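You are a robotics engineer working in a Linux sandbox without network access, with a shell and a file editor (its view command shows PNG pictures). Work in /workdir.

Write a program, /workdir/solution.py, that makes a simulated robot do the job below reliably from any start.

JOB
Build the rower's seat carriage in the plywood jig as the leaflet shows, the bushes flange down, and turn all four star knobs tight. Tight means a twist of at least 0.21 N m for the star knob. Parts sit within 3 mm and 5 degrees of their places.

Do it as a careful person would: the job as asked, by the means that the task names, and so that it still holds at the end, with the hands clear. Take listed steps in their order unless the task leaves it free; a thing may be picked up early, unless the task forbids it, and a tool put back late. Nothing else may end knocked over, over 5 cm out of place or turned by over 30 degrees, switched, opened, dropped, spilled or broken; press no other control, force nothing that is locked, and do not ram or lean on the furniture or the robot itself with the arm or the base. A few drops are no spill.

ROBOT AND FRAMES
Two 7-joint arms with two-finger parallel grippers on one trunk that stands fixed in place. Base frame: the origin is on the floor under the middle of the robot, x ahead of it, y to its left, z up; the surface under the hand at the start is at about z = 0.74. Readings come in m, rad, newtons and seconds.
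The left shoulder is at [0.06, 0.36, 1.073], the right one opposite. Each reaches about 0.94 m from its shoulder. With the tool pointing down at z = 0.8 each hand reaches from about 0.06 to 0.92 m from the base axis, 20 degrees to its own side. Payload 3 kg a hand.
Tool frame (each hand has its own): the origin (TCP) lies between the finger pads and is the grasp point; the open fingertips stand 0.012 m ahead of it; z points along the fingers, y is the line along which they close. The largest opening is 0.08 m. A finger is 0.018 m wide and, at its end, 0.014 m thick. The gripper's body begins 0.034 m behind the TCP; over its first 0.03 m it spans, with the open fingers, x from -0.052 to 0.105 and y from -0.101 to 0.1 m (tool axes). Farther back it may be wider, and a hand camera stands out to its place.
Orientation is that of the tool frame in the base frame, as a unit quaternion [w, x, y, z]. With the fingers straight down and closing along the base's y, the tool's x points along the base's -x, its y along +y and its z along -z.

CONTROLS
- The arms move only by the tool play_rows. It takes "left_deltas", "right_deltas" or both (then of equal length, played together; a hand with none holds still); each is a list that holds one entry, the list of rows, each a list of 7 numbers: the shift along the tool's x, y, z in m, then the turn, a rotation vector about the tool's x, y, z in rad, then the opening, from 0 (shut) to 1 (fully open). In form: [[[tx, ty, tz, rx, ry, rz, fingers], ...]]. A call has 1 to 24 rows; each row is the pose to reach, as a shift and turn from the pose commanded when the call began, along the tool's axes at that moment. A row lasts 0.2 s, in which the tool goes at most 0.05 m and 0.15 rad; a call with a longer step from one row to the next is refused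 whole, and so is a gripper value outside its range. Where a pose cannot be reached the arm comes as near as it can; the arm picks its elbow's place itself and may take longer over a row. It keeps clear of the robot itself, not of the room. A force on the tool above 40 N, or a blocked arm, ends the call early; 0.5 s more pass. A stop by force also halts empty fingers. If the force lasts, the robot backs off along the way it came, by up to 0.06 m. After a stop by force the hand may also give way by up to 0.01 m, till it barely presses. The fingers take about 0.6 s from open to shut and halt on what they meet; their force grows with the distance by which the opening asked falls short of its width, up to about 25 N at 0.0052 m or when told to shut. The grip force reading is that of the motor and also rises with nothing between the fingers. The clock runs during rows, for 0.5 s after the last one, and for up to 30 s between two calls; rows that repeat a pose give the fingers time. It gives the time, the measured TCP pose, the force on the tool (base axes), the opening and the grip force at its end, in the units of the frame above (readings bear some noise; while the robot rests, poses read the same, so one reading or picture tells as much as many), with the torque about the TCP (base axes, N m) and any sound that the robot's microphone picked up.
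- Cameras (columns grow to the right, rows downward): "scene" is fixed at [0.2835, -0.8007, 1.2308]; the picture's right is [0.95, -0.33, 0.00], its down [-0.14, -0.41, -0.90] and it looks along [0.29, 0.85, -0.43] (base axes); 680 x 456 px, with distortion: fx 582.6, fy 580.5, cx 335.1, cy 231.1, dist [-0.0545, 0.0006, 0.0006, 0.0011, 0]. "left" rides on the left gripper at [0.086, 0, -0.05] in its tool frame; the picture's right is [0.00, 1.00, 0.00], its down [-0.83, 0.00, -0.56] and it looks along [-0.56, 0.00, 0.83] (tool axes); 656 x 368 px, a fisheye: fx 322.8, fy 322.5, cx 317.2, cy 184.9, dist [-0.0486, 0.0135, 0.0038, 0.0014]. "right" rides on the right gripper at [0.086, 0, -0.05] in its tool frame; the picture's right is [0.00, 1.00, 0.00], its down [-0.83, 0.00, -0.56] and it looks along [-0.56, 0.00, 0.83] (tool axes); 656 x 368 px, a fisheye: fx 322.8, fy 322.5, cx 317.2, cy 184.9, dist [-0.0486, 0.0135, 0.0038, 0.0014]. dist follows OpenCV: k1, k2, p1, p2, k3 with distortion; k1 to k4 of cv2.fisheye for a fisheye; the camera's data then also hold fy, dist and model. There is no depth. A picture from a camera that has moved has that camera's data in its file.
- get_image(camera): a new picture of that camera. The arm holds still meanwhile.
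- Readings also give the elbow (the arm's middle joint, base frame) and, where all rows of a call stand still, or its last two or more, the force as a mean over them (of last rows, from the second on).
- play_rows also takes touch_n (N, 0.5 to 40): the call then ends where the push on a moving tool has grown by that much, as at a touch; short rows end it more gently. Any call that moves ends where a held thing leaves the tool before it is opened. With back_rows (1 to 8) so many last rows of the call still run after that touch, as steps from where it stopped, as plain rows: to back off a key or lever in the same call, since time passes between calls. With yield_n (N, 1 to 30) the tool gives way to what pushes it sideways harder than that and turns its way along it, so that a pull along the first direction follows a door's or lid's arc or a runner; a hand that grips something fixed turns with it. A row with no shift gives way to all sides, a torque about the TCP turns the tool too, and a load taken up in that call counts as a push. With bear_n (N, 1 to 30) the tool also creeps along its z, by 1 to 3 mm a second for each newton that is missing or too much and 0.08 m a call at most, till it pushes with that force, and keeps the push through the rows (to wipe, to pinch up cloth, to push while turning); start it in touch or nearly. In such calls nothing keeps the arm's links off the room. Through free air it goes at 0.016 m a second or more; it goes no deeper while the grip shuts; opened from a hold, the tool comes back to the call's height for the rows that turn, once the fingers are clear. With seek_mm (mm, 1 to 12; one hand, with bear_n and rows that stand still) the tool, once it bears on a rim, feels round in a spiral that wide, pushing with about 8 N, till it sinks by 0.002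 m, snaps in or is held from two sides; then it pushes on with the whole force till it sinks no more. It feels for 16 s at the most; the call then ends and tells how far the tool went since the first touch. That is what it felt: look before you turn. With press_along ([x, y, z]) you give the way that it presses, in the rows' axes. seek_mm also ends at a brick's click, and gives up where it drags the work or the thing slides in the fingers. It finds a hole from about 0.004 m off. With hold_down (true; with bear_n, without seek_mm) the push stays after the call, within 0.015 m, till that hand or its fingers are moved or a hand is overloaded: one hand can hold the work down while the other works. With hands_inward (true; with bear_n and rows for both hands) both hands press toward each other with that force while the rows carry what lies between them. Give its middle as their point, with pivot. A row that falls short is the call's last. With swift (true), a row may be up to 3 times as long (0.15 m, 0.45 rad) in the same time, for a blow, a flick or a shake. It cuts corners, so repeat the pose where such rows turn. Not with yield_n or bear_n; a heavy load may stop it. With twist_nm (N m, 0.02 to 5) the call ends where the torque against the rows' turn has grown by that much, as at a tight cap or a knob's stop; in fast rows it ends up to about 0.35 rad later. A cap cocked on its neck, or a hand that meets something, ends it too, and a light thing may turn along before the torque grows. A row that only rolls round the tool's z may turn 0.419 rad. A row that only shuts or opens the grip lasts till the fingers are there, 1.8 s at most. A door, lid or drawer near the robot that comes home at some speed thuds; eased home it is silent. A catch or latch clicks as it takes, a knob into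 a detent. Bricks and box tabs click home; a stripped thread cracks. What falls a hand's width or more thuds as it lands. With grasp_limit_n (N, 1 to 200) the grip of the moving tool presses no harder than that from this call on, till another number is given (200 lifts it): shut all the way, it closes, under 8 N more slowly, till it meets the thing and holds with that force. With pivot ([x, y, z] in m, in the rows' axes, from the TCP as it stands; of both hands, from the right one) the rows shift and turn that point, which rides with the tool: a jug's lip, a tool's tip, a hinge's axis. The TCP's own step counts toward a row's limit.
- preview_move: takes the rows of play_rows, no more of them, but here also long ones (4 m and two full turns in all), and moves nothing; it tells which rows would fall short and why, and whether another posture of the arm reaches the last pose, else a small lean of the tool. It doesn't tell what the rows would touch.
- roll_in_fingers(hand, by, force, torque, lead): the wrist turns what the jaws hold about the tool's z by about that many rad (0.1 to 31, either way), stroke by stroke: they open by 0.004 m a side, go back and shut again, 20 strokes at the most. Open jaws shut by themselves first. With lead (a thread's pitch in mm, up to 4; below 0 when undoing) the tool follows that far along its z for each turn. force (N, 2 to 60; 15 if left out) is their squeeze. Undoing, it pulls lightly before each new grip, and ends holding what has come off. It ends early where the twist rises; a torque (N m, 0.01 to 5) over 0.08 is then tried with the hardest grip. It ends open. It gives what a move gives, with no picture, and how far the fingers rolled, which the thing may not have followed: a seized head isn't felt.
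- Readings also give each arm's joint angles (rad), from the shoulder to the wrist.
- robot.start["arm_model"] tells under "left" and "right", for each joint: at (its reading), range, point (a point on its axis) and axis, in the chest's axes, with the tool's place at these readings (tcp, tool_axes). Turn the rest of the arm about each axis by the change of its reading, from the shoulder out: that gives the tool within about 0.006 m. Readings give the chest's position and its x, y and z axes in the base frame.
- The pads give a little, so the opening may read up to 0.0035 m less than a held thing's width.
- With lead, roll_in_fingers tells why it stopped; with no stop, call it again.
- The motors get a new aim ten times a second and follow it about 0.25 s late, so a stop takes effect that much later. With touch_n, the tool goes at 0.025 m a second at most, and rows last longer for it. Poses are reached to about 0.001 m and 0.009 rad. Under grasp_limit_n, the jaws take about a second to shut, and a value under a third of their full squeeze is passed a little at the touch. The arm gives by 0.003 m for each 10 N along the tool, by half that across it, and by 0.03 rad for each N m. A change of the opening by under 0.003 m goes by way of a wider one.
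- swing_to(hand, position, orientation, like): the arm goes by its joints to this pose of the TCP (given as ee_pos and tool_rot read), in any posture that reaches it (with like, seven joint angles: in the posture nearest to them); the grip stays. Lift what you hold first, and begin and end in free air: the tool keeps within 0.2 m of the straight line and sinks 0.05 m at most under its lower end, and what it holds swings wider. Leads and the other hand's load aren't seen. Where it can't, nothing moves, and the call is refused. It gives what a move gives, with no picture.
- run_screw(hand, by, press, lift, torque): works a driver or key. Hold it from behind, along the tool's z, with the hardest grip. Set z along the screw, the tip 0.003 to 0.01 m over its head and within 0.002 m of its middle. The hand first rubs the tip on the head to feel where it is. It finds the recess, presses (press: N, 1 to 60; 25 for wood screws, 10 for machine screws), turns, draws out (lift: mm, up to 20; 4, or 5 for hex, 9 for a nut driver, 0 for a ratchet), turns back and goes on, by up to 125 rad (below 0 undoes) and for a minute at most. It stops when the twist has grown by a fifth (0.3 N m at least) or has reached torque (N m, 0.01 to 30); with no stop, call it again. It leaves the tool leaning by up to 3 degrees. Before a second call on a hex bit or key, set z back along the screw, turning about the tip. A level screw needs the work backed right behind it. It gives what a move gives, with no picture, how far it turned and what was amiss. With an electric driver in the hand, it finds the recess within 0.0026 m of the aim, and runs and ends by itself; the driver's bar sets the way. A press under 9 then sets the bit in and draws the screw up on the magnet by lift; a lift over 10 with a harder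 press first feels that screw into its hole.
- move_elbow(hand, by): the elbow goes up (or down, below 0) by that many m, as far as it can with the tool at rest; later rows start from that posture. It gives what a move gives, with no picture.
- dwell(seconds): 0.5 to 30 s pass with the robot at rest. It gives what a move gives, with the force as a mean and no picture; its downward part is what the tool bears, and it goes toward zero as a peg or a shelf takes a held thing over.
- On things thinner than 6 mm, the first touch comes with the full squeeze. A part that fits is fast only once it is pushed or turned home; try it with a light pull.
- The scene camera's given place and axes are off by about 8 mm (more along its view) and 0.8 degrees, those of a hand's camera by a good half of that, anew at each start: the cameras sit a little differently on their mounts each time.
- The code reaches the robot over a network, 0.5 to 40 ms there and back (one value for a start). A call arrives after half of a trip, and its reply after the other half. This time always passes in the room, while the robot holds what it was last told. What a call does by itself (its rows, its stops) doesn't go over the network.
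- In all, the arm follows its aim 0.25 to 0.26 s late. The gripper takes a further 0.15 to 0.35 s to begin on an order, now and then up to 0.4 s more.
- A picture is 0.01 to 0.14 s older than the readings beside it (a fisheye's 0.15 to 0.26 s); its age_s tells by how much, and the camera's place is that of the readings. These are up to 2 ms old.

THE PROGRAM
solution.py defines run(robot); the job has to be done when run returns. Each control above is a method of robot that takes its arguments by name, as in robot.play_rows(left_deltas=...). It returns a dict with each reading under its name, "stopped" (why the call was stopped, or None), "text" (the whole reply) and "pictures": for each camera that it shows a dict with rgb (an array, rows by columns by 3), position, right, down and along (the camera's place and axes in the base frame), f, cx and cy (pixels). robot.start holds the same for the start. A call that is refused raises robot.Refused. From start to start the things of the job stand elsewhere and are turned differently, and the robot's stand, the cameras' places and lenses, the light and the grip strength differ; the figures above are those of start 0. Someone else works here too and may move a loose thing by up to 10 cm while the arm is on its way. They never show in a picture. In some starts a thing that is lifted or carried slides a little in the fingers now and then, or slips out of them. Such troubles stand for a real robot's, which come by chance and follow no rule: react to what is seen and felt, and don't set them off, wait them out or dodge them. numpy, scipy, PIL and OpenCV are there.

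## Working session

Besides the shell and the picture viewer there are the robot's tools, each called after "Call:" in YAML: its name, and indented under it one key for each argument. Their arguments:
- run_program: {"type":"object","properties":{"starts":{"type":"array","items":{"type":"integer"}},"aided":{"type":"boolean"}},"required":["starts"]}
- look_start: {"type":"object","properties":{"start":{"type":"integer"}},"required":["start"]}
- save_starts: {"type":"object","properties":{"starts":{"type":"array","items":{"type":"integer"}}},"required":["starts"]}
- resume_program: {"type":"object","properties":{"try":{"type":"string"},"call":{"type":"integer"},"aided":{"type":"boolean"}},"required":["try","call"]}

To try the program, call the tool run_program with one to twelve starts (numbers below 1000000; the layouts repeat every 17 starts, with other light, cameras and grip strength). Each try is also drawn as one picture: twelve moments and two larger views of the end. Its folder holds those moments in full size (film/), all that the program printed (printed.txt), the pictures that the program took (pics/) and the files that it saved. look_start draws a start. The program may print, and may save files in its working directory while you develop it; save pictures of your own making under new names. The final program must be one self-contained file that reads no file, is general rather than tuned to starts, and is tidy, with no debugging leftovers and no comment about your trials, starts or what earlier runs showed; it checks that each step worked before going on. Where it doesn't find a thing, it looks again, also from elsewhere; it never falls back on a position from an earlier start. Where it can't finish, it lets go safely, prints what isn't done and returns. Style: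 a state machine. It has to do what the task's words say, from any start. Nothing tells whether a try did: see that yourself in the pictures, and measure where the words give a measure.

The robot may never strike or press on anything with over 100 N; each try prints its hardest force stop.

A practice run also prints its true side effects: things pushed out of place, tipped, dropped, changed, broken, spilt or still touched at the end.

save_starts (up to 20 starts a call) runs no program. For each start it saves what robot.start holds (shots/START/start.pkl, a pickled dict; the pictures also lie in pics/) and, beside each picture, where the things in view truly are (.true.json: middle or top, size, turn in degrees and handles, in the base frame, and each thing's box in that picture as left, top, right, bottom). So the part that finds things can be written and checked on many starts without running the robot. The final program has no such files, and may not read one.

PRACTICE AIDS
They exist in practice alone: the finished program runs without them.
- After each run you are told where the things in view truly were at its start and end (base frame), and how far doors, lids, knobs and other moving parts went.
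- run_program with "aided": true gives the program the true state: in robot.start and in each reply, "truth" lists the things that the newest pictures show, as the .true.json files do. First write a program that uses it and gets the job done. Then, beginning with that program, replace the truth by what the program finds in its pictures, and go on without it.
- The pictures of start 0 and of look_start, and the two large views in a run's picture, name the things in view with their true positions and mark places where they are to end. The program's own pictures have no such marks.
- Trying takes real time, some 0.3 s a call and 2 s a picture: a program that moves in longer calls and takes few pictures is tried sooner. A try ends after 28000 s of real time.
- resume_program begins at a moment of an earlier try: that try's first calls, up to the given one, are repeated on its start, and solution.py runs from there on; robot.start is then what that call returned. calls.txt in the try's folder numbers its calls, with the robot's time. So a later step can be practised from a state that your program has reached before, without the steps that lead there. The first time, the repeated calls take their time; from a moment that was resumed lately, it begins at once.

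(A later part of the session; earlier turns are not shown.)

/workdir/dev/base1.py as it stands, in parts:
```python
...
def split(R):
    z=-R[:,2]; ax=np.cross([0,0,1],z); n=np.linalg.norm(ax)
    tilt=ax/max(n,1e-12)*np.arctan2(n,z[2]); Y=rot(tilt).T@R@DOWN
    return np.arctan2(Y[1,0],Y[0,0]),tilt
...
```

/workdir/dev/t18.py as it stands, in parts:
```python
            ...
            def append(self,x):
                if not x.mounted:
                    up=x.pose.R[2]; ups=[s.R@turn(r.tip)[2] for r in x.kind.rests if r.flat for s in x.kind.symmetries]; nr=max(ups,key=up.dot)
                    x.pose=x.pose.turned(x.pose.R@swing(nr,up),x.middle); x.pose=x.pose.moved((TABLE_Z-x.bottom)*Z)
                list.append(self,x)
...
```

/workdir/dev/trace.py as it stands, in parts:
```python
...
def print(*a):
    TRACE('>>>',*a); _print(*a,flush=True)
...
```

Call:
run_program:
  starts: [83,84,85,86,87,88,89,90,91,92,93,94]
  aided: false

```text
start 83: the program ran to its end; ended at 1527 s after 669 calls; force stops 0; side effects: none; picture: runs/022_start83/film.png
truly, at the start (base frame, m): flanged bush middle [0.485, 0.329, 0.766], turned 144.0 degrees; large roller middle [0.456, -0.217, 0.764], turned 158.0 degrees; flanged bush middle [0.738, 0.474, 0.766], turned 96.0 degrees; large roller middle [0.477, -0.365, 0.764], turned 17.0 degrees; flanged bush middle [0.664, 0.31, 0.775], turned -20.0 degrees; small roller middle [0.763, -0.357, 0.764], turned 6.0 degrees; flanged bush middle [0.645, 0.193, 0.775], turned -133.0 degrees; small roller middle [0.439, -0.031, 0.764], turned -11.0 degrees; seat block middle [0.491, 0.063, 0.766], turned -64.0 degrees; cover plate middle [0.657, -0.277, 0.763], turned -96.0 degrees; star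 knob middle [0.913, 0.266, 0.751], turned -130.0 degrees; star knob middle [0.654, 0.239, 0.76], turned -4.0 degrees; star knob middle [0.78, 0.291, 0.751], turned -72.0 degrees; star knob middle [0.474, 0.383, 0.751], turned -8.0 degrees; peg board middle [0.67, 0.285, 0.752], turned -91.0 degrees; leaflet middle [0.888, -0.062, 0.873], turned -84.0 degrees
truly, at the end (base frame, m): large roller middle [0.636, -0.075, 0.788], turned -171.0 degrees; flanged bush middle [0.569, -0.048, 0.788], turned 68.0 degrees; large roller middle [0.635, 0.075, 0.788], turned 50.0 degrees; small roller middle [0.569, 0.048, 0.788], turned 25.0 degrees; flanged bush middle [0.569, 0.048, 0.788], turned 152.0 degrees; small roller middle [0.57, -0.048, 0.788], turned 14.0 degrees; seat block middle [0.65, 0.0, 0.788], turned -90.0 degrees; cover plate middle [0.607, 0.0, 0.825], turned -90.0 degrees; star knob middle [0.569, -0.048, 0.829], turned 37.0 degrees; star knob middle [0.634, 0.075, 0.829], turned 91.0 degrees; star knob middle [0.569, 0.048, 0.829], turned 16.0 degrees; star knob middle [0.635, -0.075, 0.829], turned 80.0 degrees; plate rest middle [0.658, -0.277, 0.746], turned -96.0 degrees; peg board middle [0.67, 0.285, 0.752], turned -91.0 degrees
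The seat carriage is built.

start 84: the program ran to its end; ended at 2128 s after 1153 calls; force stops 0; side effects: none; picture: runs/022_start84/film.png
truly, at the start (base frame, m): flanged bush middle [0.886, 0.206, 0.766], turned -15.0 degrees; large roller middle [0.803, 0.03, 0.764], turned -166.0 degrees; flanged bush middle [0.665, 0.414, 0.748], turned -1.0 degrees; large roller middle [0.644, -0.362, 0.764], turned 27.0 degrees; flanged bush middle [0.682, 0.425, 0.766], turned -119.0 degrees; small roller middle [0.578, -0.227, 0.764], turned 10.0 degrees; flanged bush middle [0.567, 0.358, 0.766], turned -128.0 degrees; small roller middle [0.567, -0.344, 0.764], turned -31.0 degrees; seat block middle [0.472, 0.121, 0.766], turned -87.0 degrees; cover plate middle [0.797, -0.132, 0.757], turned -90.0 degrees; star knob middle [0.575, 0.22, 0.751], turned 20.0 degrees; star knob middle [0.548, 0.149, 0.751], turned -124.0 degrees; star knob middle [0.825, 0.266, 0.751], turned 54.0 degrees; star knob middle [0.461, -0.075, 0.751], turned -13.0 degrees; plate rest middle [0.745, -0.33, 0.746], turned -90.0 degrees; axle plate middle [0.657, -0.05, 0.789], turned -90.0 degrees
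truly, at the end (base frame, m): small roller middle [0.619, -0.098, 0.788], turned 34.0 degrees; small roller middle [0.619, -0.002, 0.788], turned 5.0 degrees; cover plate middle [0.657, -0.05, 0.825], turned -90.0 degrees; star knob middle [0.619, -0.002, 0.829], turned 63.0 degrees; star knob middle [0.685, 0.025, 0.829], turned -84.0 degrees; star knob middle [0.619, -0.098, 0.829], turned 156.0 degrees; star knob middle [0.685, -0.125, 0.829], turned 158.0 degrees
In approach: the left arm has no clear way to [0.664 0.449 0.814].
In approach: the left arm has no clear way to [0.663 0.451 0.814].
In carry: the seat block left the fingers.
In carry: the seat block left the fingers.
The seat carriage is built.

start 85: the program ran to its end; ended at 1692 s after 789 calls; force stops 0; side effects: none; picture: runs/022_start85/film.png
truly, at the start (base frame, m): flanged bush middle [0.817, 0.137, 0.766], turned -84.0 degrees; large roller middle [0.721, -0.137, 0.764], turned -103.0 degrees; flanged bush middle [0.823, 0.236, 0.766], turned -45.0 degrees; large roller middle [0.697, -0.369, 0.764], turned -116.0 degrees; flanged bush middle [0.622, 0.321, 0.766], turned -81.0 degrees; small roller middle [0.507, -0.319, 0.764], turned 84.0 degrees; flanged bush middle [0.454, 0.038, 0.766], turned -142.0 degrees; small roller middle [0.625, -0.282, 0.764], turned 167.0 degrees; seat block middle [0.457, 0.194, 0.766], turned 17.0 degrees; cover plate middle [0.542, -0.161, 0.751], turned -8.0 degrees; star knob middle [0.672, 0.222, 0.76], turned 9.0 degrees; star knob middle [0.886, 0.384, 0.751], turned -174.0 degrees; star knob middle [0.672, 0.539, 0.751], turned 143.0 degrees; star knob middle [0.506, 0.336, 0.751], turned -163.0 degrees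; plate rest middle [0.745, -0.23, 0.746], turned -90.0 degrees; axle plate middle [0.657, 0.05, 0.789], turned -90.0 degrees
truly, at the end (base frame, m): flanged bush middle [0.619, 0.097, 0.788], turned -114.0 degrees; large roller middle [0.685, -0.026, 0.788], turned -67.0 degrees; large roller middle [0.685, 0.126, 0.788], turned -84.0 degrees; small roller middle [0.619, 0.097, 0.788], turned -144.0 degrees; small roller middle [0.62, 0.002, 0.788], turned -168.0 degrees; seat block middle [0.7, 0.049, 0.788], turned -90.0 degrees; cover plate middle [0.657, 0.049, 0.825], turned -90.0 degrees; star knob middle [0.685, 0.125, 0.829], turned -148.0 degrees; star knob middle [0.619, 0.002, 0.829], turned -58.0 degrees; star knob middle [0.685, -0.025, 0.829], turned 129.0 degrees; star knob middle [0.619, 0.098, 0.829], turned -109.0 degrees
In carry: the small roller left the fingers.
The seat carriage is built.

start 86: the program ran to its end; ended at 1663 s after 774 calls; force stops 0; side effects: none; picture: runs/022_start86/film.png
truly, at the start (base frame, m): flanged bush middle [0.653, 0.473, 0.775], turned -17.0 degrees; large roller middle [0.459, -0.21, 0.764], turned -127.0 degrees; flanged bush middle [0.706, 0.231, 0.766], turned 95.0 degrees; large roller middle [0.777, 0.044, 0.764], turned -3.0 degrees; flanged bush middle [0.734, 0.169, 0.766], turned 94.0 degrees; small roller middle [0.388, 0.044, 0.764], turned -177.0 degrees; flanged bush middle [0.536, 0.6, 0.766], turned -65.0 degrees; small roller middle [0.415, -0.017, 0.764], turned -21.0 degrees; seat block middle [0.489, 0.306, 0.766], turned 89.0 degrees; cover plate middle [0.703, -0.219, 0.763], turned -62.0 degrees; star knob middle [0.612, 0.348, 0.76], turned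 -71.0 degrees; star knob middle [0.482, 0.407, 0.751], turned -32.0 degrees; star knob middle [0.562, 0.522, 0.751], turned 105.0 degrees; star knob middle [0.777, 0.269, 0.751], turned 17.0 degrees; axle plate middle [0.607, 0.1, 0.789], turned -90.0 degrees; peg board middle [0.67, 0.395, 0.752], turned -90.0 degrees
truly, at the end (base frame, m): large roller middle [0.634, 0.025, 0.788], turned -102.0 degrees; small roller middle [0.569, 0.148, 0.788], turned 151.0 degrees; small roller middle [0.568, 0.052, 0.788], turned 30.0 degrees; cover plate middle [0.606, 0.1, 0.825], turned -90.0 degrees; star knob middle [0.569, 0.148, 0.829], turned 10.0 degrees; star knob middle [0.634, 0.025, 0.829], turned 17.0 degrees; star knob middle [0.569, 0.052, 0.829], turned -143.0 degrees; star knob middle [0.635, 0.175, 0.829], turned 91.0 degrees; peg board middle [0.67, 0.395, 0.752], turned -90.0 degrees
In carry: the seat block left the fingers.
The seat carriage is built.

start 87: the program ran to its end; ended at 1859 s after 907 calls; force stops 0; side effects: none; picture: runs/022_start87/film.png
truly, at the start (base frame, m): flanged bush middle [0.717, 0.266, 0.775], turned -42.0 degrees; large roller middle [0.72, -0.462, 0.764], turned 86.0 degrees; flanged bush middle [0.777, 0.082, 0.766], turned -139.0 degrees; large roller middle [0.502, -0.122, 0.764], turned 12.0 degrees; flanged bush middle [0.816, 0.416, 0.766], turned 151.0 degrees; small roller middle [0.589, -0.236, 0.764], turned 75.0 degrees; flanged bush middle [0.719, 0.473, 0.766], turned 8.0 degrees; small roller middle [0.505, -0.218, 0.764], turned -140.0 degrees; seat block middle [0.583, 0.267, 0.766], turned -75.0 degrees; cover plate middle [0.888, -0.34, 0.76], turned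 80.0 degrees; star knob middle [0.701, 0.182, 0.76], turned -12.0 degrees; star knob middle [0.791, -0.008, 0.751], turned -128.0 degrees; star knob middle [0.807, 0.24, 0.751], turned -134.0 degrees; star knob middle [0.805, 0.173, 0.751], turned 10.0 degrees; axle plate middle [0.657, 0.0, 0.789], turned -90.0 degrees; peg board middle [0.696, 0.283, 0.752], turned -94.0 degrees
truly, at the end (base frame, m): large roller middle [0.685, -0.075, 0.788], turned 43.0 degrees; small roller middle [0.619, -0.048, 0.788], turned 111.0 degrees; small roller middle [0.619, 0.048, 0.788], turned -111.0 degrees; cover plate middle [0.657, -0.001, 0.825], turned -90.0 degrees; star knob middle [0.619, -0.049, 0.829], turned 141.0 degrees; star knob middle [0.685, 0.075, 0.829], turned 152.0 degrees; star knob middle [0.685, -0.075, 0.829], turned -40.0 degrees; star knob middle [0.619, 0.047, 0.829], turned 120.0 degrees
The large roller is no longer where it was.
In carry: the large roller left the fingers.
In carry: the star knob left the fingers.
The seat carriage is built.

start 88: the program ran to its end; ended at 1625 s after 787 calls; force stops 0; side effects: none; picture: runs/022_start88/film.png
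truly, at the start (base frame, m): flanged bush middle [0.542, 0.221, 0.766], turned -99.0 degrees; large roller middle [0.764, -0.155, 0.764], turned 83.0 degrees; flanged bush middle [0.783, 0.561, 0.766], turned 88.0 degrees; large roller middle [0.482, -0.114, 0.764], turned 13.0 degrees; flanged bush middle [0.454, 0.273, 0.766], turned 119.0 degrees; small roller middle [0.625, -0.435, 0.764], turned 80.0 degrees; flanged bush middle [0.83, 0.08, 0.766], turned 63.0 degrees; small roller middle [0.645, -0.209, 0.764], turned -179.0 degrees; seat block middle [0.798, -0.045, 0.766], turned 45.0 degrees; cover plate middle [0.864, -0.308, 0.76], turned -84.0 degrees; star knob middle [0.85, 0.361, 0.751], turned -109.0 degrees; star knob middle [0.714, 0.443, 0.76], turned 111.0 degrees; star knob middle [0.664, 0.52, 0.751], turned -81.0 degrees; star knob middle [0.553, 0.349, 0.751], turned -67.0 degrees; plate rest middle [0.779, -0.286, 0.746], turned -58.0 degrees; axle plate middle [0.657, 0.05, 0.789], turned -90.0 degrees
truly, at the end (base frame, m): large roller middle [0.684, -0.025, 0.788], turned 52.0 degrees; small roller middle [0.619, 0.099, 0.788], turned 116.0 degrees; small roller middle [0.618, 0.003, 0.788], turned -148.0 degrees; cover plate middle [0.656, 0.051, 0.825], turned -90.0 degrees; star knob middle [0.619, 0.098, 0.829], turned 7.0 degrees; star knob middle [0.684, -0.025, 0.829], turned -139.0 degrees; star knob middle [0.619, 0.002, 0.829], turned 65.0 degrees; star knob middle [0.685, 0.125, 0.829], turned 33.0 degrees
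In grasp: the fingers shut to 0.000 m, not on the large roller.
The seat carriage is built.

start 89: the program ran to its end; ended at 1724 s after 819 calls; force stops 0; side effects: none; picture: runs/022_start89/film.png
truly, at the start (base frame, m): flanged bush middle [0.748, 0.5, 0.766], turned 17.0 degrees; large roller middle [0.748, -0.029, 0.764], turned -120.0 degrees; flanged bush middle [0.501, 0.382, 0.766], turned -6.0 degrees; large roller middle [0.477, 0.008, 0.764], turned -43.0 degrees; flanged bush middle [0.559, 0.293, 0.766], turned -98.0 degrees; small roller middle [0.509, -0.49, 0.764], turned 94.0 degrees; flanged bush middle [0.627, 0.242, 0.775], turned -116.0 degrees; small roller middle [0.394, -0.073, 0.764], turned -163.0 degrees; seat block middle [0.424, 0.144, 0.766], turned 49.0 degrees; cover plate middle [0.641, -0.173, 0.758], turned 161.0 degrees; star knob middle [0.478, 0.238, 0.751], turned -151.0 degrees; star knob middle [0.769, 0.157, 0.751], turned -6.0 degrees; star knob middle [0.827, 0.34, 0.751], turned -13.0 degrees; star knob middle [0.455, 0.3, 0.751], turned -8.0 degrees; axle plate middle [0.607, 0.05, 0.789], turned -90.0 degrees; plate rest middle [0.717, -0.264, 0.746], turned -97.0 degrees
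truly, at the end (base frame, m): large roller middle [0.635, -0.024, 0.788], turned -112.0 degrees; small roller middle [0.569, 0.099, 0.788], turned 124.0 degrees; small roller middle [0.568, 0.003, 0.788], turned -136.0 degrees; cover plate middle [0.607, 0.051, 0.825], turned -90.0 degrees; star knob middle [0.635, 0.126, 0.829], turned -28.0 degrees; star knob middle [0.634, -0.024, 0.829], turned 142.0 degrees; star knob middle [0.569, 0.003, 0.829], turned 103.0 degrees; star knob middle [0.569, 0.099, 0.829], turned -6.0 degrees; peg board middle [0.67, 0.345, 0.752], turned -90.0 degrees
In carry: the bush left the fingers.
The seat carriage is built.

start 90: the program ran to its end; ended at 1817 s after 810 calls; force stops 0; side effects: none; picture: runs/022_start90/film.png
truly, at the start (base frame, m): flanged bush middle [0.784, 0.214, 0.766], turned -120.0 degrees; large roller middle [0.496, -0.084, 0.764], turned 128.0 degrees; flanged bush middle [0.711, 0.235, 0.748], turned 11.0 degrees; large roller middle [0.415, 0.104, 0.764], turned 48.0 degrees; flanged bush middle [0.699, 0.567, 0.766], turned 118.0 degrees; small roller middle [0.737, 0.02, 0.764], turned -116.0 degrees; flanged bush middle [0.744, 0.146, 0.766], turned -98.0 degrees; small roller middle [0.42, -0.086, 0.764], turned 169.0 degrees; seat block middle [0.533, 0.35, 0.766], turned 148.0 degrees; cover plate middle [0.673, -0.278, 0.76], turned -43.0 degrees; star knob middle [0.661, 0.254, 0.754], turned -1.0 degrees; star knob middle [0.787, 0.374, 0.751], turned -164.0 degrees; star knob middle [0.53, 0.44, 0.751], turned -49.0 degrees; star knob middle [0.646, 0.33, 0.76], turned -109.0 degrees; plate rest middle [0.625, -0.219, 0.746], turned -86.0 degrees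; axle plate middle [0.607, 0.1, 0.789], turned -90.0 degrees
truly, at the end (base frame, m): large roller middle [0.634, 0.025, 0.788], turned 164.0 degrees; small roller middle [0.568, 0.148, 0.788], turned 172.0 degrees; small roller middle [0.569, 0.052, 0.788], turned -161.0 degrees; cover plate middle [0.606, 0.099, 0.825], turned -90.0 degrees; star knob middle [0.569, 0.148, 0.829], turned 135.0 degrees; star knob middle [0.569, 0.052, 0.829], turned -130.0 degrees; star knob middle [0.635, 0.025, 0.829], turned 15.0 degrees; star knob middle [0.635, 0.175, 0.829], turned -30.0 degrees; plate rest middle [0.625, -0.219, 0.746], turned -86.0 degrees; peg board middle [0.67, 0.395, 0.752], turned -90.0 degrees
The bush is no longer where it was.
The large roller is no longer where it was.
The seat carriage is built.

start 91: the program ran to its end; ended at 1614 s after 738 calls; force stops 0; side effects: none; picture: runs/022_start91/film.png
truly, at the start (base frame, m): flanged bush middle [0.637, 0.262, 0.775], turned 18.0 degrees; large roller middle [0.369, -0.216, 0.764], turned 43.0 degrees; flanged bush middle [0.78, -0.095, 0.766], turned 67.0 degrees; large roller middle [0.44, -0.045, 0.764], turned -109.0 degrees; flanged bush middle [0.477, 0.341, 0.766], turned -93.0 degrees; small roller middle [0.481, -0.388, 0.764], turned -5.0 degrees; flanged bush middle [0.453, 0.019, 0.766], turned 24.0 degrees; small roller middle [0.684, -0.541, 0.764], turned -81.0 degrees; seat block middle [0.526, 0.105, 0.766], turned 90.0 degrees; cover plate middle [0.676, -0.29, 0.76], turned -175.0 degrees; star knob middle [0.728, -0.041, 0.751], turned -179.0 degrees; star knob middle [0.791, 0.282, 0.751], turned -19.0 degrees; star knob middle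 [0.731, -0.1, 0.751], turned 92.0 degrees; star knob middle [0.779, -0.029, 0.751], turned 78.0 degrees; axle plate middle [0.607, -0.1, 0.789], turned -90.0 degrees; peg board middle [0.68, 0.194, 0.752], turned -97.0 degrees
truly, at the end (base frame, m): large roller middle [0.635, -0.176, 0.788], turned -79.0 degrees; small roller middle [0.568, -0.148, 0.788], turned 23.0 degrees; small roller middle [0.569, -0.052, 0.788], turned -63.0 degrees; cover plate middle [0.607, -0.1, 0.825], turned -90.0 degrees; star knob middle [0.635, -0.175, 0.829], turned 175.0 degrees; star knob middle [0.569, -0.148, 0.829], turned 43.0 degrees; star knob middle [0.634, -0.025, 0.829], turned -146.0 degrees; star knob middle [0.569, -0.052, 0.829], turned -168.0 degrees
The seat carriage is built.

start 92: the program ran to its end; ended at 1936 s after 778 calls; force stops 0; side effects: none; picture: runs/022_start92/film.png
truly, at the start (base frame, m): flanged bush middle [0.631, 0.164, 0.766], turned -164.0 degrees; large roller middle [0.567, -0.33, 0.764], turned 169.0 degrees; flanged bush middle [0.649, 0.395, 0.748], turned -104.0 degrees; large roller middle [0.629, -0.433, 0.764], turned 114.0 degrees; flanged bush middle [0.532, 0.152, 0.766], turned -130.0 degrees; small roller middle [0.702, -0.333, 0.764], turned -174.0 degrees; flanged bush middle [0.582, 0.063, 0.766], turned -25.0 degrees; small roller middle [0.582, -0.211, 0.764], turned -32.0 degrees; seat block middle [0.508, 0.05, 0.766], turned -149.0 degrees; cover plate middle [0.841, -0.335, 0.763], turned 90.0 degrees; star knob middle [0.944, 0.349, 0.751], turned 160.0 degrees; star knob middle [0.583, -0.036, 0.751], turned -97.0 degrees; star knob middle [0.589, 0.226, 0.751],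 turned 13.0 degrees; star knob middle [0.849, 0.019, 0.751], turned 16.0 degrees; peg board middle [0.741, 0.286, 0.752], turned -95.0 degrees; axle plate middle [0.707, -0.05, 0.789], turned -90.0 degrees
truly, at the end (base frame, m): large roller middle [0.734, -0.124, 0.788], turned -161.0 degrees; flanged bush middle [0.734, -0.125, 0.788], turned 47.0 degrees; large roller middle [0.735, 0.025, 0.788], turned 144.0 degrees; small roller middle [0.669, -0.003, 0.788], turned -152.0 degrees; small roller middle [0.669, -0.099, 0.788], turned -5.0 degrees; seat block middle [0.75, -0.05, 0.788], turned -90.0 degrees; cover plate middle [0.707, -0.05, 0.825], turned -90.0 degrees; star knob middle [0.944, 0.349, 0.751], turned 160.0 degrees; star knob middle [0.734, -0.125, 0.829], turned 154.0 degrees; star knob middle [0.589, 0.226, 0.751], turned 13.0 degrees; star knob middle [0.877, 0.014, 0.754], turned -169.0 degrees; axle plate middle [0.707, -0.05, 0.789], turned -90.0 degrees; plate rest middle [0.813, -0.311, 0.746], turned -77.0 degrees; leaflet middle [0.999, 0.046, 0.873], turned -88.0 degrees; peg board middle [0.741, 0.286, 0.752], turned -95.0 degrees
In set_down: the star knob left the fingers.
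In tighten: the knob doesn't get tight.
In survey: the right arm has no clear way to [ 0.36 -0.36  1.05].
In survey: the right arm has no clear way to [ 0.36 -0.36  1.05].
In survey: the right arm has no clear way to [ 0.36 -0.36  1.05].
In survey: the right arm has no clear way to [ 0.36 -0.36  1.05].
In survey: the right arm has no clear way to [ 0.36 -0.36  1.05].
In survey: the right arm has no clear way to [ 0.36 -0.36  1.05].
In survey: the right arm has no clear way to [ 0.36 -0.36  1.05].
In survey: the right arm has no clear way to [ 0.36 -0.36  1.05].
In survey: the right arm has no clear way to [ 0.36 -0.36  1.05].
In survey: the right arm has no clear way to [ 0.36 -0.36  1.05].
In survey: the right arm has no clear way to [ 0.36 -0.36  1.05].
In survey: the right arm has no clear way to [ 0.36 -0.36  1.05].
In survey: the right arm has no clear way to [ 0.36 -0.36  1.05].
In survey: the right arm has no clear way to [ 0.36 -0.36  1.05].
In survey: the right arm has no clear way to [ 0.36 -0.36  1.05].
In survey: the right arm has no clear way to [ 0.36 -0.36  1.05].
In survey: the right arm has no clear way to [ 0.36 -0.36  1.05].
In survey: the right arm has no clear way to [ 0.36 -0.36  1.05].
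In leave: the right arm has no clear way to [ 0.36 -0.36  1.05].
Not done: star knob, star knob, star knob, star knob.

start 93: the program ran to its end; ended at 1680 s after 776 calls; force stops 0; side effects: none; picture: runs/022_start93/film.png
truly, at the start (base frame, m): flanged bush middle [0.592, 0.466, 0.766], turned -153.0 degrees; large roller middle [0.574, 0.201, 0.764], turned 119.0 degrees; flanged bush middle [0.77, 0.593, 0.766], turned -156.0 degrees; large roller middle [0.719, -0.088, 0.764], turned 88.0 degrees; flanged bush middle [0.841, 0.099, 0.766], turned -172.0 degrees; small roller middle [0.459, -0.102, 0.764], turned 25.0 degrees; flanged bush middle [0.68, 0.251, 0.766], turned 157.0 degrees; small roller middle [0.683, -0.226, 0.764], turned 135.0 degrees; seat block middle [0.559, 0.333, 0.766], turned 136.0 degrees; cover plate middle [0.733, -0.391, 0.751], turned 177.0 degrees; star knob middle [0.68, 0.56, 0.751], turned 127.0 degrees; star knob middle [0.91, 0.504, 0.751], turned 124.0 degrees; star knob middle [0.817, -0.056, 0.751], turned 159.0 degrees; star knob middle [0.653, 0.351, 0.751], turned 38.0 degrees; axle plate middle [0.707, 0.1, 0.789], turned -90.0 degrees; plate rest middle [0.795, -0.18, 0.746], turned -90.0 degrees
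truly, at the end (base frame, m): large roller middle [0.735, 0.024, 0.788], turned 89.0 degrees; small roller middle [0.669, 0.053, 0.788], turned 48.0 degrees; small roller middle [0.668, 0.148, 0.788], turned 169.0 degrees; cover plate middle [0.707, 0.1, 0.825], turned -90.0 degrees; star knob middle [0.735, 0.025, 0.829], turned -162.0 degrees; star knob middle [0.669, 0.052, 0.829], turned -22.0 degrees; star knob middle [0.734, 0.175, 0.829], turned -28.0 degrees; star knob middle [0.668, 0.148, 0.829], turned 120.0 degrees
The large roller is no longer where it was.
The large roller is no longer where it was.
The seat carriage is built.

start 94: the program ran to its end; ended at 1543 s after 699 calls; force stops 0; side effects: none; picture: runs/022_start94/film.png
truly, at the start (base frame, m): flanged bush middle [0.575, 0.282, 0.766], turned 33.0 degrees; large roller middle [0.493, -0.31, 0.764], turned 162.0 degrees; flanged bush middle [0.48, 0.26, 0.766], turned -70.0 degrees; large roller middle [0.742, -0.12, 0.764], turned 169.0 degrees; flanged bush middle [0.502, 0.198, 0.766], turned 33.0 degrees; small roller middle [0.608, -0.177, 0.764], turned 68.0 degrees; flanged bush middle [0.549, 0.154, 0.766], turned 129.0 degrees; small roller middle [0.437, -0.391, 0.764], turned -58.0 degrees; seat block middle [0.568, 0.356, 0.766], turned -72.0 degrees; cover plate middle [0.813, -0.375, 0.759], turned -31.0 degrees; star knob middle [0.772, 0.43, 0.751], turned 49.0 degrees; star knob middle [0.774, 0.184, 0.751], turned 149.0 degrees; star knob middle [0.57, 0.212, 0.751], turned 56.0 degrees; star knob middle [0.741, 0.075, 0.751], turned 151.0 degrees; peg board middle [0.67, 0.295, 0.752], turned -90.0 degrees; axle plate middle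 [0.607, 0.0, 0.789], turned -90.0 degrees
truly, at the end (base frame, m): large roller middle [0.634, -0.075, 0.788], turned -163.0 degrees; small roller middle [0.569, -0.048, 0.788], turned 75.0 degrees; small roller middle [0.569, 0.048, 0.788], turned -29.0 degrees; cover plate middle [0.607, 0.0, 0.825], turned -90.0 degrees; star knob middle [0.569, -0.048, 0.829], turned 156.0 degrees; star knob middle [0.569, 0.048, 0.829], turned -84.0 degrees; star knob middle [0.635, -0.075, 0.829], turned 71.0 degrees; star knob middle [0.635, 0.075, 0.829], turned 33.0 degrees; peg board middle [0.67, 0.295, 0.752], turned -90.0 degrees
The seat carriage is built.
```

View /workdir/runs/022_start92/film.png

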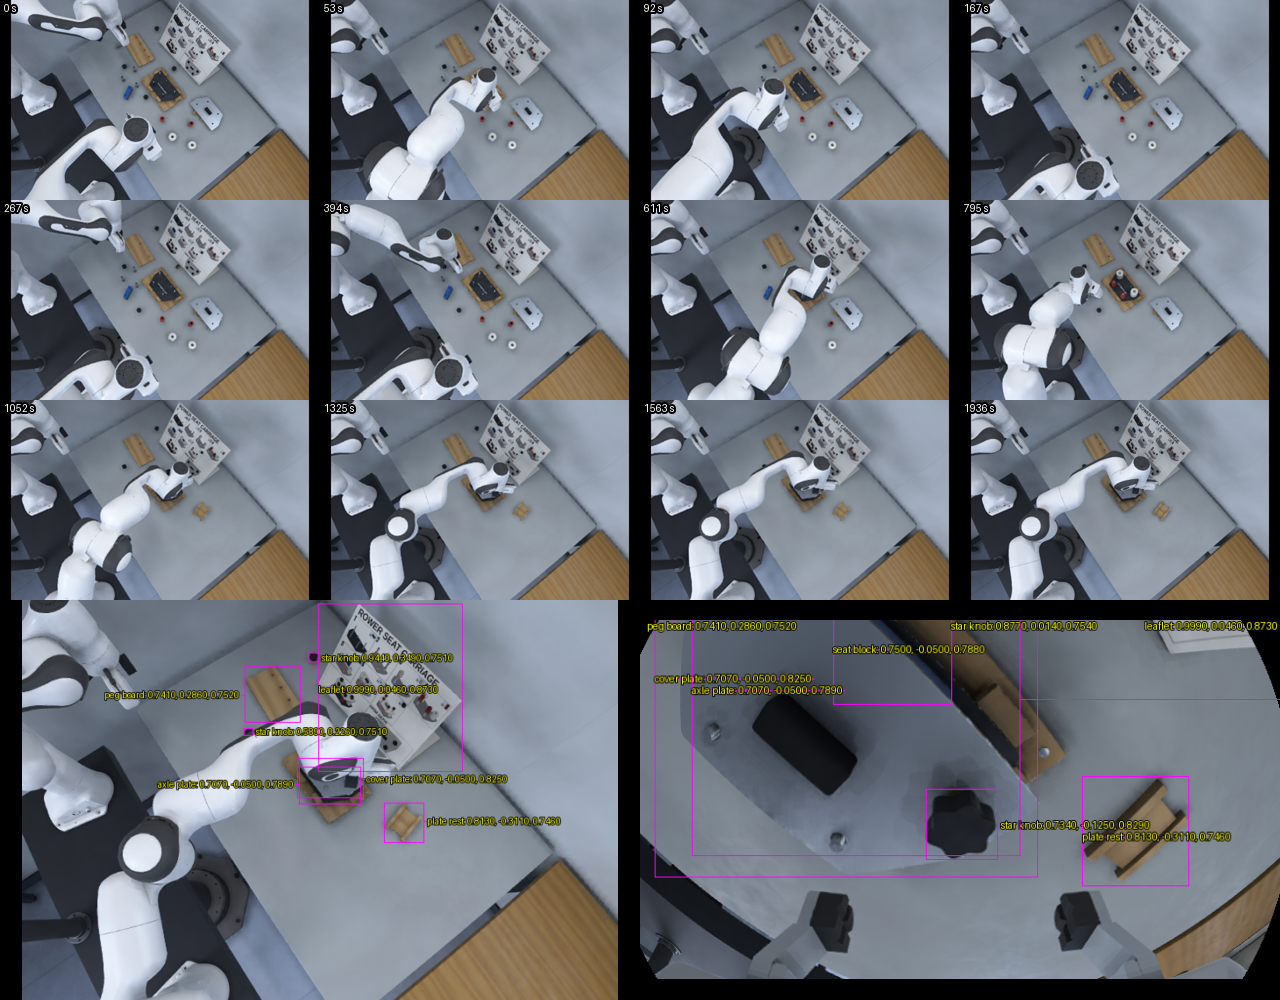

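```bash
cd /workdir; cp solution.py dev/solution_022.py; ls runs/022_start92; ls runs/022_start92/pics | wc -l; ls runs/022_start92/pics | tail -60; tail -170 runs/022_start92/calls.txt | cut -c1-200; cat dev/t23.py
```

```text
calls.txt
film
film.png
pics
printed.txt
solution.py
226
434_right.json
434_right.png
453_right.json
453_right.png
467_right.json
467_right.png
471_right.json
471_right.png
474_right.json
474_right.png
496_right.json
496_right.png
509_right.json
509_right.png
513_right.json
513_right.png
516_right.json
516_right.png
537_right.json
537_right.png
551_right.json
551_right.png
555_right.json
555_right.png
558_right.json
558_right.png
578_right.json
578_right.png
592_right.json
592_right.png
595_right.json
595_right.png
598_right.json
598_right.png
618_right.json
618_right.png
631_right.json
631_right.png
634_right.json
634_right.png
638_right.json
638_right.png
662_right.json
662_right.png
675_right.json
675_right.png
678_right.json
678_right.png
682_right.json
682_right.png
701_right.json
701_right.png
714_right.json
714_right.png
719_right.json
719_right.png
722_right.json
722_right.png
741_right.json
741_right.png
609 810.4 s play_rows
610 811.4 s dwell
611 812.1 s play_rows
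612 813.2 s dwell
613 813.2 s get_image
614 817.4 s play_rows
615 818.4 s dwell
616 819.2 s play_rows
617 820.2 s dwell
618 820.9 s play_rows
619 822.0 s dwell
620 822.7 s play_rows
621 824.7 s play_rows
622 825.8 s play_rows
623 827.4 s play_rows
624 828.9 s play_rows
625 829.9 s dwell
626 830.0 s get_image
627 834.8 s play_rows
628 835.8 s dwell
629 835.9 s get_image
630 837.6 s play_rows
631 838.6 s dwell
632 838.7 s get_image
633 840.5 s play_rows
634 841.2 s play_rows
635 842.2 s dwell
636 843.0 s play_rows
637 844.0 s dwell
638 847.9 s play_rows
639 848.9 s dwell
640 849.7 s play_rows
641 850.7 s dwell
642 851.4 s play_rows
643 852.5 s dwell
644 853.6 s play_rows
645 855.9 s play_rows
646 857.0 s move_elbow
647 862.5 s play_rows
648 863.2 s play_rows
649 864.2 s dwell
650 865.2 s dwell
651 865.3 s get_image
652 867.1 s play_rows
653 868.1 s dwell
654 868.8 s play_rows
655 869.9 s dwell
656 870.6 s play_rows
657 871.6 s dwell
658 872.3 s play_rows
659 874.1 s play_rows
660 875.2 s play_rows
661 876.3 s play_rows
662 878.0 s play_rows
663 879.1 s dwell
664 879.1 s get_image
665 880.4 s move_elbow
666 883.2 s play_rows
667 884.2 s dwell
668 884.2 s get_image
669 886.2 s play_rows
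670 887.2 s dwell
671 887.2 s get_image
672 888.6 s play_rows
673 889.3 s play_rows
674 890.4 s dwell
675 891.1 s play_rows
676 892.1 s dwell
677 896.0 s play_rows
678 897.1 s dwell
679 897.8 s play_rows
680 898.8 s dwell
681 900.4 s play_rows
682 902.8 s play_rows
683 906.1 s play_rows
684 907.2 s dwell
685 907.9 s play_rows
686 908.9 s dwell
687 909.6 s play_rows
688 910.7 s dwell
689 911.7 s dwell
690 911.7 s get_image
691 913.5 s play_rows
692 914.6 s dwell
693 915.3 s play_rows
694 916.3 s dwell
695 917.6 s play_rows
696 924.9 s play_rows
697 989.4 s roll_in_fingers
698 1052.3 s roll_in_fingers
699 1108.2 s roll_in_fingers
700 1147.7 s roll_in_fingers
701 1178.4 s roll_in_fingers
702 1213.3 s roll_in_fingers
703 1214.6 s play_rows
704 1215.5 s play_rows
705 1216.8 s play_rows
706 1247.7 s move_elbow
707 1252.5 s play_rows
708 1255.0 s play_rows
709 1255.8 s play_rows
710 1286.6 s move_elbow
711 1291.0 s play_rows
712 1293.6 s play_rows
713 1294.3 s play_rows
714 1325.2 s move_elbow
715 1329.6 s play_rows
716 1332.1 s play_rows
717 1332.9 s play_rows
718 1363.7 s move_elbow
719 1367.9 s play_rows
720 1373.2 s play_rows
721 1373.9 s play_rows
722 1404.8 s move_elbow
723 1409.6 s play_rows
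724 1412.9 s play_rows
725 1413.6 s play_rows
726 1444.4 s move_elbow
727 1449.2 s play_rows
728 1452.8 s play_rows
729 1453.5 s play_rows
730 1484.3 s move_elbow
731 1489.6 s play_rows
732 1492.4 s play_rows
733 1493.1 s play_rows
734 1523.9 s move_elbow
735 1528.3 s play_rows
736 1531.4 s play_rows
737 1532.1 s play_rows
738 1562.9 s move_elbow
739 1567.8 s play_rows
740 1570.9 s play_rows
741 1571.6 s play_rows
742 1602.5 s move_elbow
743 1606.3 s play_rows
744 1608.9 s play_rows
745 1609.6 s play_rows
746 1640.4 s move_elbow
747 1644.6 s play_rows
748 1648.0 s play_rows
749 1648.7 s play_rows
750 1679.6 s move_elbow
751 1684.7 s play_rows
752 1688.3 s play_rows
753 1689.0 s play_rows
754 1719.8 s move_elbow
755 1725.3 s play_rows
756 1728.9 s play_rows
757 1729.6 s play_rows
758 1760.4 s move_elbow
759 1764.3 s play_rows
760 1766.9 s play_rows
761 1767.6 s play_rows
762 1798.5 s move_elbow
763 1803.6 s play_rows
764 1806.6 s play_rows
765 1807.3 s play_rows
766 1838.2 s move_elbow
767 1843.3 s play_rows
768 1846.7 s play_rows
769 1847.4 s play_rows
770 1878.2 s move_elbow
771 1884.2 s play_rows
772 1887.9 s play_rows
773 1888.7 s play_rows
774 1919.5 s move_elbow
775 1925.9 s play_rows
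776 1929.1 s play_rows
777 1929.9 s move_elbow
778 1935.6 s play_rows
from t12 import *
import json,re
def rebuild(run,idx,knobs=True):
    fs=sorted((f for f in glob.glob(f'/workdir/runs/{run}/pics/*.png') if not os.path.basename(f).startswith('000')),key=lambda f:int(os.path.basename(f).split('_')[0]))
    cams={h:Camera() for h in HANDS}; vs={}
    for i in sorted(set(range(21))|set(idx)):
        d=json.load(open(fs[i][:-3]+'json')); d['rgb']=cv2.imread(fs[i])[...,::-1]; h=d['cam']=fs[i].split('_')[-1][:-4]
        R=Rotation.from_matrix(np.array([d['right'],d['down'],d['along']]).T).as_matrix()
        vs[i]=v=View(d,cams[h],(Pose(np.array(d['position']),R)@CAMERA_MOUNT.inverse()).p,0.08); v.d=d
        if os.path.exists(fs[i][:-3]+'true.json'): d['truth']=json.load(open(fs[i][:-3]+'true.json'))
    l=[l for l in open(f'/workdir/runs/{run}/trace.txt') if '] jig' in l][-1]; p,r=(np.array(x.split(),float) for x in re.findall(r'\[([^\]]*)\]',l)[1:3])
    jig=Thing.of(JIG,Pose(p,turn(r))); jig.mounted=True
    for h in HANDS: fit(jig,[vs[i] for i in range(1,21) if vs[i].d['cam']==h],[0.01,0.01,0.001,1e-4,1e-4,0.05],camera=cams[h],reaches=(20,14,10,6,4,3,2,2,1.5,1.5))
    job=mk(0); sc=job.scene; sc.things=[jig]; g=[vs[i] for i in idx]
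    for s in job.slots:
        if s.kind is KNOB: s.tight=True; sc.enter(s,sc.at_slot(s,views_of(jig.pose.p,g)))
        else: s.part=Thing.of(s.kind,jig.pose@Pose(s.place)); s.part.mounted=True; sc.things.append(s.part)
    return job,g
if __name__=='__main__':
    rows=[]
    for run,a in (('021_start81',157),('021_start81',177),('021_start72',228)):
        job,g=rebuild(run,range(a,a+18)); sc=job.scene; at=sc.jig.pose.p+0.07*Z
        print(run,a,sc.jig.pose.p,[bool(s.part) for s in job.slots[-4:]])
        rows.append(np.hstack([overlay(v,[],1.5,at,110,1.6) for v in views_of(at,g)[:4]]))
    cv2.imwrite('m.png',np.vstack(rows))
```

```bash
cd /workdir; ls runs/022_start92/film; ls runs/022_start92/pics | sort -n | tail -12; for f in $(ls runs/022_start92/pics/*.json | sort -t/ -k4 -n | tail -4); do echo $f; cat $f | tr -d ' \n' | cut -c1-400; echo; done; cat dev/a11.py; cat dev/resume.py; cat dev/mkresume.py; grep -c roll_in runs/022_*/calls.txt
```

```text
00_0s.png
01_53s.png
02_92s.png
03_167s.png
04_267s.png
05_394s.png
06_611s.png
07_795s.png
08_1052s.png
09_1325s.png
10_1563s.png
11_1936s.png
682_right.json
682_right.png
701_right.json
701_right.png
714_right.json
714_right.png
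719_right.json
719_right.png
722_right.json
722_right.png
741_right.json
741_right.png
runs/022_start92/pics/714_right.json
{"position":[0.7094,-0.1371,0.9202],"right":[-1.0,0.0022,0.0008],"down":[0.0023,0.8282,0.5605],"along":[0.0006,0.5605,-0.8282],"f":322.8,"cx":317.2,"cy":184.9,"fy":322.5,"dist":[-0.0486,0.0135,0.0038,0.0014],"model":"fisheye","age_s":0.186}

runs/022_start92/pics/719_right.json
{"position":[0.4288,-0.1048,0.9765],"right":[-0.3075,0.9516,-0.0035],"down":[0.895,0.2905,0.3386],"along":[0.3232,0.1009,-0.9409],"f":322.8,"cx":317.2,"cy":184.9,"fy":322.5,"dist":[-0.0486,0.0135,0.0038,0.0014],"model":"fisheye","age_s":0.205}

runs/022_start92/pics/722_right.json
{"position":[0.4206,-0.0496,0.8699],"right":[0.3741,0.9274,-0.0002],"down":[0.7696,-0.3104,0.558],"along":[0.5174,-0.2089,-0.8299],"f":322.8,"cx":317.2,"cy":184.9,"fy":322.5,"dist":[-0.0486,0.0135,0.0038,0.0014],"model":"fisheye","age_s":0.206}

runs/022_start92/pics/741_right.json
{"position":[0.6908,-0.2003,0.9152],"right":[-0.8632,0.5049,-0.0015],"down":[0.4178,0.7159,0.5593],"along":[0.2835,0.4821,-0.8289],"f":322.8,"cx":317.2,"cy":184.9,"fy":322.5,"dist":[-0.0486,0.0135,0.0038,0.0014],"model":"fisheye","age_s":0.186}

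from util import *
import re
for r in sorted(glob.glob(f'/workdir/runs/{sys.argv[1]}_*')):
    C=pickle.load(open(r+'/calls.pkl','rb'))
    for i,c in enumerate(C):
        t=c.get('text','')
        ls=[l for l in t.split('\n') if not l.startswith(('clock','left_','right_','chest','stops so')) and 'joints allow' not in l and not re.search('changed by as much|fingers rolled|strokes:|out of reach|since the first touch|twist at the wrist|it sank and|torque grew|held thing left',l) and l.strip()]
        if ls and c['name']!='get_image':
            h='left' if 'left_deltas' in c['args'] or c['args'].get('hand')=='left' else 'right'
            print(r[-2:],i+1,c['name'],c['stack'][1:5],h,c.get(h+'_ee_pos'),c.get(h+'_ft_force'),[l[:170] for l in ls])

def _begin(self):
    K={k.name:k for k in FIXTURES+PARTS}
    self.scene.things=[Thing(K[k].shape,Pose(np.array(p),np.array(R)),K[k],s,m) for k,p,R,m,s in [('jig', [0.606945462874619, 0.09988976305310607, 0.740204635183062], [[0.9999998356204696, -0.000573348105549023, -5.5662882866393545e-06], [0.0005733481026123808, 0.9999998356358228, -5.291664518792637e-07], [5.566590768283868e-06, 5.259749440622235e-07, 0.9999999999843681]], True, 0.6787496868109341), ('leaflet', [0.9136268731193589, 0.09991443734719288, 0.7400000095802359], [[0.9999787154672621, -3.2570874065930757e-09, -0.006524462617313573], [-0.0065244626173135405, 1.0947988540461663e-08, -0.9999787154672624], [3.3284478229820414e-09, 0.9999999999999996, 1.0926504772624099e-08]], False, 0.7663685473872048), ('peg board', [0.6695721992385513, 0.3947448679839833, 0.7399980482908181], [[0.9999903491673326, -0.004393355457755615, 1.3413568549610844e-07], [0.004393355457754605, 0.9999903491673411, 7.822690473864579e-09], [-1.3416875883488862e-07, -7.233309232483303e-09, 0.9999999999999912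]], False, 0.6920174335045467), ('bush', [0.6347063991051815, 0.17452075429875172, 0.7621661119534002], [[0.9999975684565794, 0.0022052324022867197, -5.565985570122346e-06], [-0.0022052324051526464, 0.9999975684719336, -5.088238961222287e-07], [5.564849961289632e-06, 5.210969506355088e-07, 0.9999999999843805]], True, 0.6943409624682332), ('bush', [0.5689088268371976, 0.14774169539611243, 0.763176254834576], [[0.9998754808165845, 0.015780457238745008, -5.58029395622578e-06], [-0.015780457241429815, 0.999875480832018, -4.374243199431511e-07], [5.572696346849411e-06, 5.254294423896867e-07, 0.9999999999843344]], True, 0.5964893541020981), ('bush', [0.635021391540783, 0.024969001803131295, 0.7632893596594191], [[0.9999995553623293, -0.0009429974279243633, -5.567243156187838e-06], [0.0009429974249816216, 0.9999995553776881, -5.311900459822351e-07], [5.5677415916746176e-06, 5.259399138294293e-07, 0.9999999999843616]], True, 0.6377214350843889), ('bush', [0.5687948365469142, 0.051468351557620126, 0.7609648549421983], [[0.999981687578658, 0.0060518159513724985, -5.570435510791991e-06], [-0.006051815954184068, 0.9999816875940369, -4.880219831884704e-07], [5.5673800834532474e-06, 5.217242968150858e-07, 0.999999999984366]], True, 0.6920906883530848), ('large roller', [0.6347602422140841, 0.17451037032638744, 0.765429630178323], [[0.9996820565086829, 0.025214794536391562, -5.572999205419769e-06], [-0.02521479453889771, 0.9996820565240812, -3.7989071354581007e-07], [5.561648440352966e-06, 5.202919596909568e-07, 0.9999999999843986]], True, 0.7154449136322731), ('large roller', [0.6347895767368286, 0.0248885573159458, 0.764955597834793], [[0.9997564927294064, -0.022067061757184904, -5.549875684434831e-06], [0.022067061753961358, 0.9997564927446757, -6.414144185690661e-07], [5.5626783809862395e-06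, 5.187887800342793e-07, 0.9999999999843937]], True, 0.8556740255087911), ('small roller', [0.5690815037908232, 0.05173578362128036, 0.7633578515046234], [[0.9999999991462218, -4.09462810585072e-05, -5.564032730832619e-06], [4.094627812178689e-05, 0.9999999991615615, -5.279269678869124e-07], [5.5640543427737294e-06, 5.276991409993352e-07, 0.9999999999843813]], True, 0.766633984560027), ('small roller', [0.5688788387068485, 0.1479770534226643, 0.7642714209394965], [[0.9999872999354411, 0.0050398350004948285, -5.567182908819773e-06], [-0.00503983500333369, 0.9999872999508007, -4.9602703397406e-07], [5.5646123108761175e-06, 5.240784176873676e-07, 0.99999999998438]], True, 0.7410672545464937), ('seat block', [0.6509000480442355, 0.09976824907235471, 0.7622427395124083], [[0.9999043930082269, 0.013827682806022626, -5.573629707751015e-06], [-0.013827682808795237, 0.9999043930236172, -4.5923035344588563e-07], [5.566746738165033e-06, 5.362568315005517e-07, 0.9999999999843617]], True, 0.821971300120582), ('cover plate', [0.607023565649656, 0.09957686225058135, 0.8139535569658024], [[0.9999993471659298, -0.0011426446710126957, -5.55605818282795e-06], [0.0011426446682804288, 0.9999993471812451, -4.949218180520697e-07], [5.556620075467132e-06, 4.885728946858107e-07, 0.9999999999844424]], True, 0.8118339534643001), ('star knob', [0.6348526208256168, 0.1748525073852183, 0.8170620445135659], [[0.8596799648932569, -0.5108330039584076, -5.287494409458985e-06], [0.5108330039564595, 0.8596799649087598, -1.8145026426218897e-06], [5.472460843960425e-06, -1.1411350844721882e-06, 0.9999999999843748]], True, 0.8185759806724219), ('star knob', [0.5687809187306562, 0.14776863976740967, 0.817669963177028], [[0.9992479317914936, -0.03877590462048133, -5.59336112134454e-06], [0.038775904621614614, 0.9992479318070997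, 9.427435607946894e-08], [5.585498958874153e-06, -3.110910926880513e-07, 0.9999999999843526]], True, 0.772152764857094), ('plate rest', [0.6841737313548262, -0.23424741357780018, 0.7399999007998801], [[0.9678968615986268, -0.25134769803506896, 8.073732892042239e-09], [0.251347698035069, 0.9678968615986266, -3.0711249634688636e-08], [-9.533882814509142e-11, 3.1754636314155466e-08, 0.9999999999999994]], False, 0.7976440592919455), ('star knob', [0.6350253290283814, 0.024845671018849744, 0.8175551084940523], [[0.9082946779774369, -0.41833094306635515, -5.5747222112568885e-06], [0.41833094307066904, 0.9082946779924587, -4.243579900689943e-07], [5.241012593916205e-06, -1.9466366960425747e-06, 0.9999999999843711]], True, 0.8255133250272503)]]
    for a in self.arms: a.camera.error=Pose(*map(np.array,{'left': [[-0.0017676546524286476, -0.002867328653719479, -0.0020425143506747423], [[0.9999696965035986, -0.0020110378067680766, 0.00752075803631272], [0.0020016448424227794, 0.9999972076141285, 0.0012562570878448184], [-0.007523263415952855, -0.0012411651323282196, 0.9999709295857996]]], 'right': [[0.0011135701977600097, 8.07268630289494e-05, -0.0023872793995436954], [[0.9999882495793883, 0.0046945427455348, -0.0012091201599805864], [-0.004689731366006236, 0.9999811946637638, 0.003951801936618982], [0.0012276493251827092, -0.003946085052544531, 0.9999914606084856]]]}[a.hand]))
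    for s in self.slots:
        s.part=first(t for t in self.scene.things if t.mounted and self.scene.is_at(t,s)); s.tight=bool(s.part)
    self.arm=self.arms[HANDS.index('left')]
    return self.survey
Job.find_jig=_begin
import sys,pickle,numpy as np
run,i=sys.argv[1],int(sys.argv[2])
L=pickle.load(open(f'/workdir/runs/{run}/log.pkl','rb')); d=L[i]
things=[(k,p.tolist(),R.tolist(),bool(m),float(s)) for k,p,R,m,s in d['things']]
errs={h:[x.tolist() for x in [e for e in L if e['cam']==h][-1]['err']] for h in ('left','right')}
open('/workdir/dev/resume.py','w').write(f'''
def _begin(self):
    K={{k.name:k for k in FIXTURES+PARTS}}
    self.scene.things=[Thing(K[k].shape,Pose(np.array(p),np.array(R)),K[k],s,m) for k,p,R,m,s in {things!r}]
    for a in self.arms: a.camera.error=Pose(*map(np.array,{errs!r}[a.hand]))
    for s in self.slots:
        s.part=first(t for t in self.scene.things if t.mounted and self.scene.is_at(t,s)); s.tight=bool(s.part)
    self.arm=self.arms[HANDS.index({d['cam']!r})]
    return self.survey
Job.find_jig=_begin
''')
print(d['call'],d['cam'],d['stack'])
runs/022_start83/calls.txt:12
runs/022_start84/calls.txt:11
runs/022_start85/calls.txt:12
runs/022_start86/calls.txt:12
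runs/022_start87/calls.txt:12
runs/022_start88/calls.txt:12
runs/022_start89/calls.txt:12
runs/022_start90/calls.txt:12
runs/022_start91/calls.txt:12
runs/022_start92/calls.txt:6
runs/022_start93/calls.txt:12
runs/022_start94/calls.txt:11
```

```bash
cd /workdir; for s in 83 84 85 86 87 88 89 90 91 93 94; do echo -n "$s: "; awk '{ if ($4=="roll_in_fingers") printf "%d:%.0f ", $1, $2-p; p=$2 }' runs/022_start$s/calls.txt; echo; done; grep -h "\] roll" runs/019_*/trace.txt runs/021_*/trace.txt | sed 's/.*\] \[/[/' | sed 's/[0-9.]\+/N/g' | sort | uniq -c | sort -rn | head -20
```

```text
83: 513:66 514:64 515:22 548:66 549:64 550:23 588:67 589:64 590:24 658:66 659:64 660:23 
84: 1003:65 1004:64 1005:25 1050:66 1051:64 1052:22 1091:65 1092:81 1142:65 1143:63 1144:22 
85: 626:66 627:65 628:23 668:67 669:65 670:26 710:67 711:65 712:27 778:66 779:65 780:27 
86: 654:64 655:62 656:22 687:66 688:63 689:24 723:64 724:64 725:24 763:64 764:62 765:22 
87: 748:65 749:63 750:22 787:65 788:63 789:25 827:65 828:64 829:25 896:65 897:63 898:24 
88: 651:67 652:65 653:23 689:66 690:65 691:26 731:66 732:65 733:23 775:66 776:65 777:24 
89: 671:65 672:64 673:22 714:66 715:63 716:25 758:65 759:65 760:26 808:66 809:64 810:24 
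90: 670:68 671:65 672:23 707:66 708:65 709:26 754:67 755:65 756:25 799:67 800:65 801:25 
91: 599:66 600:64 601:26 638:66 639:64 640:22 683:67 684:64 685:26 727:65 728:64 729:24 
93: 598:66 599:66 600:24 643:67 644:65 645:27 693:67 694:68 695:26 765:68 766:65 767:23 
94: 561:65 562:63 563:22 601:66 602:64 603:22 643:64 644:63 645:24 687:66 688:71 
    148 ['fingers rolled: N', 'strokes: N']
     76 ['fingers rolled: N', 'strokes: N', 'stopped: the twist at the wrist rose to the torque asked for']
```

```bash
cd /workdir; cat > solution.py <<'EOF'
import pickle
def run(robot):
    log=[{k:v for k,v in robot.start.items() if k!='pictures'}]
    def show(r):
        log.append({k:v for k,v in r.items() if k!='pictures'}); pickle.dump(log,open('probe.pkl','wb'))
        print(r['clock'],r['right_ee_pos'],r['right_tool_rot'],r['right_joint angles'],r['right_opening'],[l[:260] for l in r['text'].split('\n') if not l.startswith(('clock','left_','right_','chest','stops so'))])
    show(robot.start)
    for i in range(4):
        r=robot.roll_in_fingers(hand='right',by=31,force=15,torque=0.32,lead=1.25); show(r)
        if 'twist' in r['text']: break
EOF
```

```text
(no output)
```

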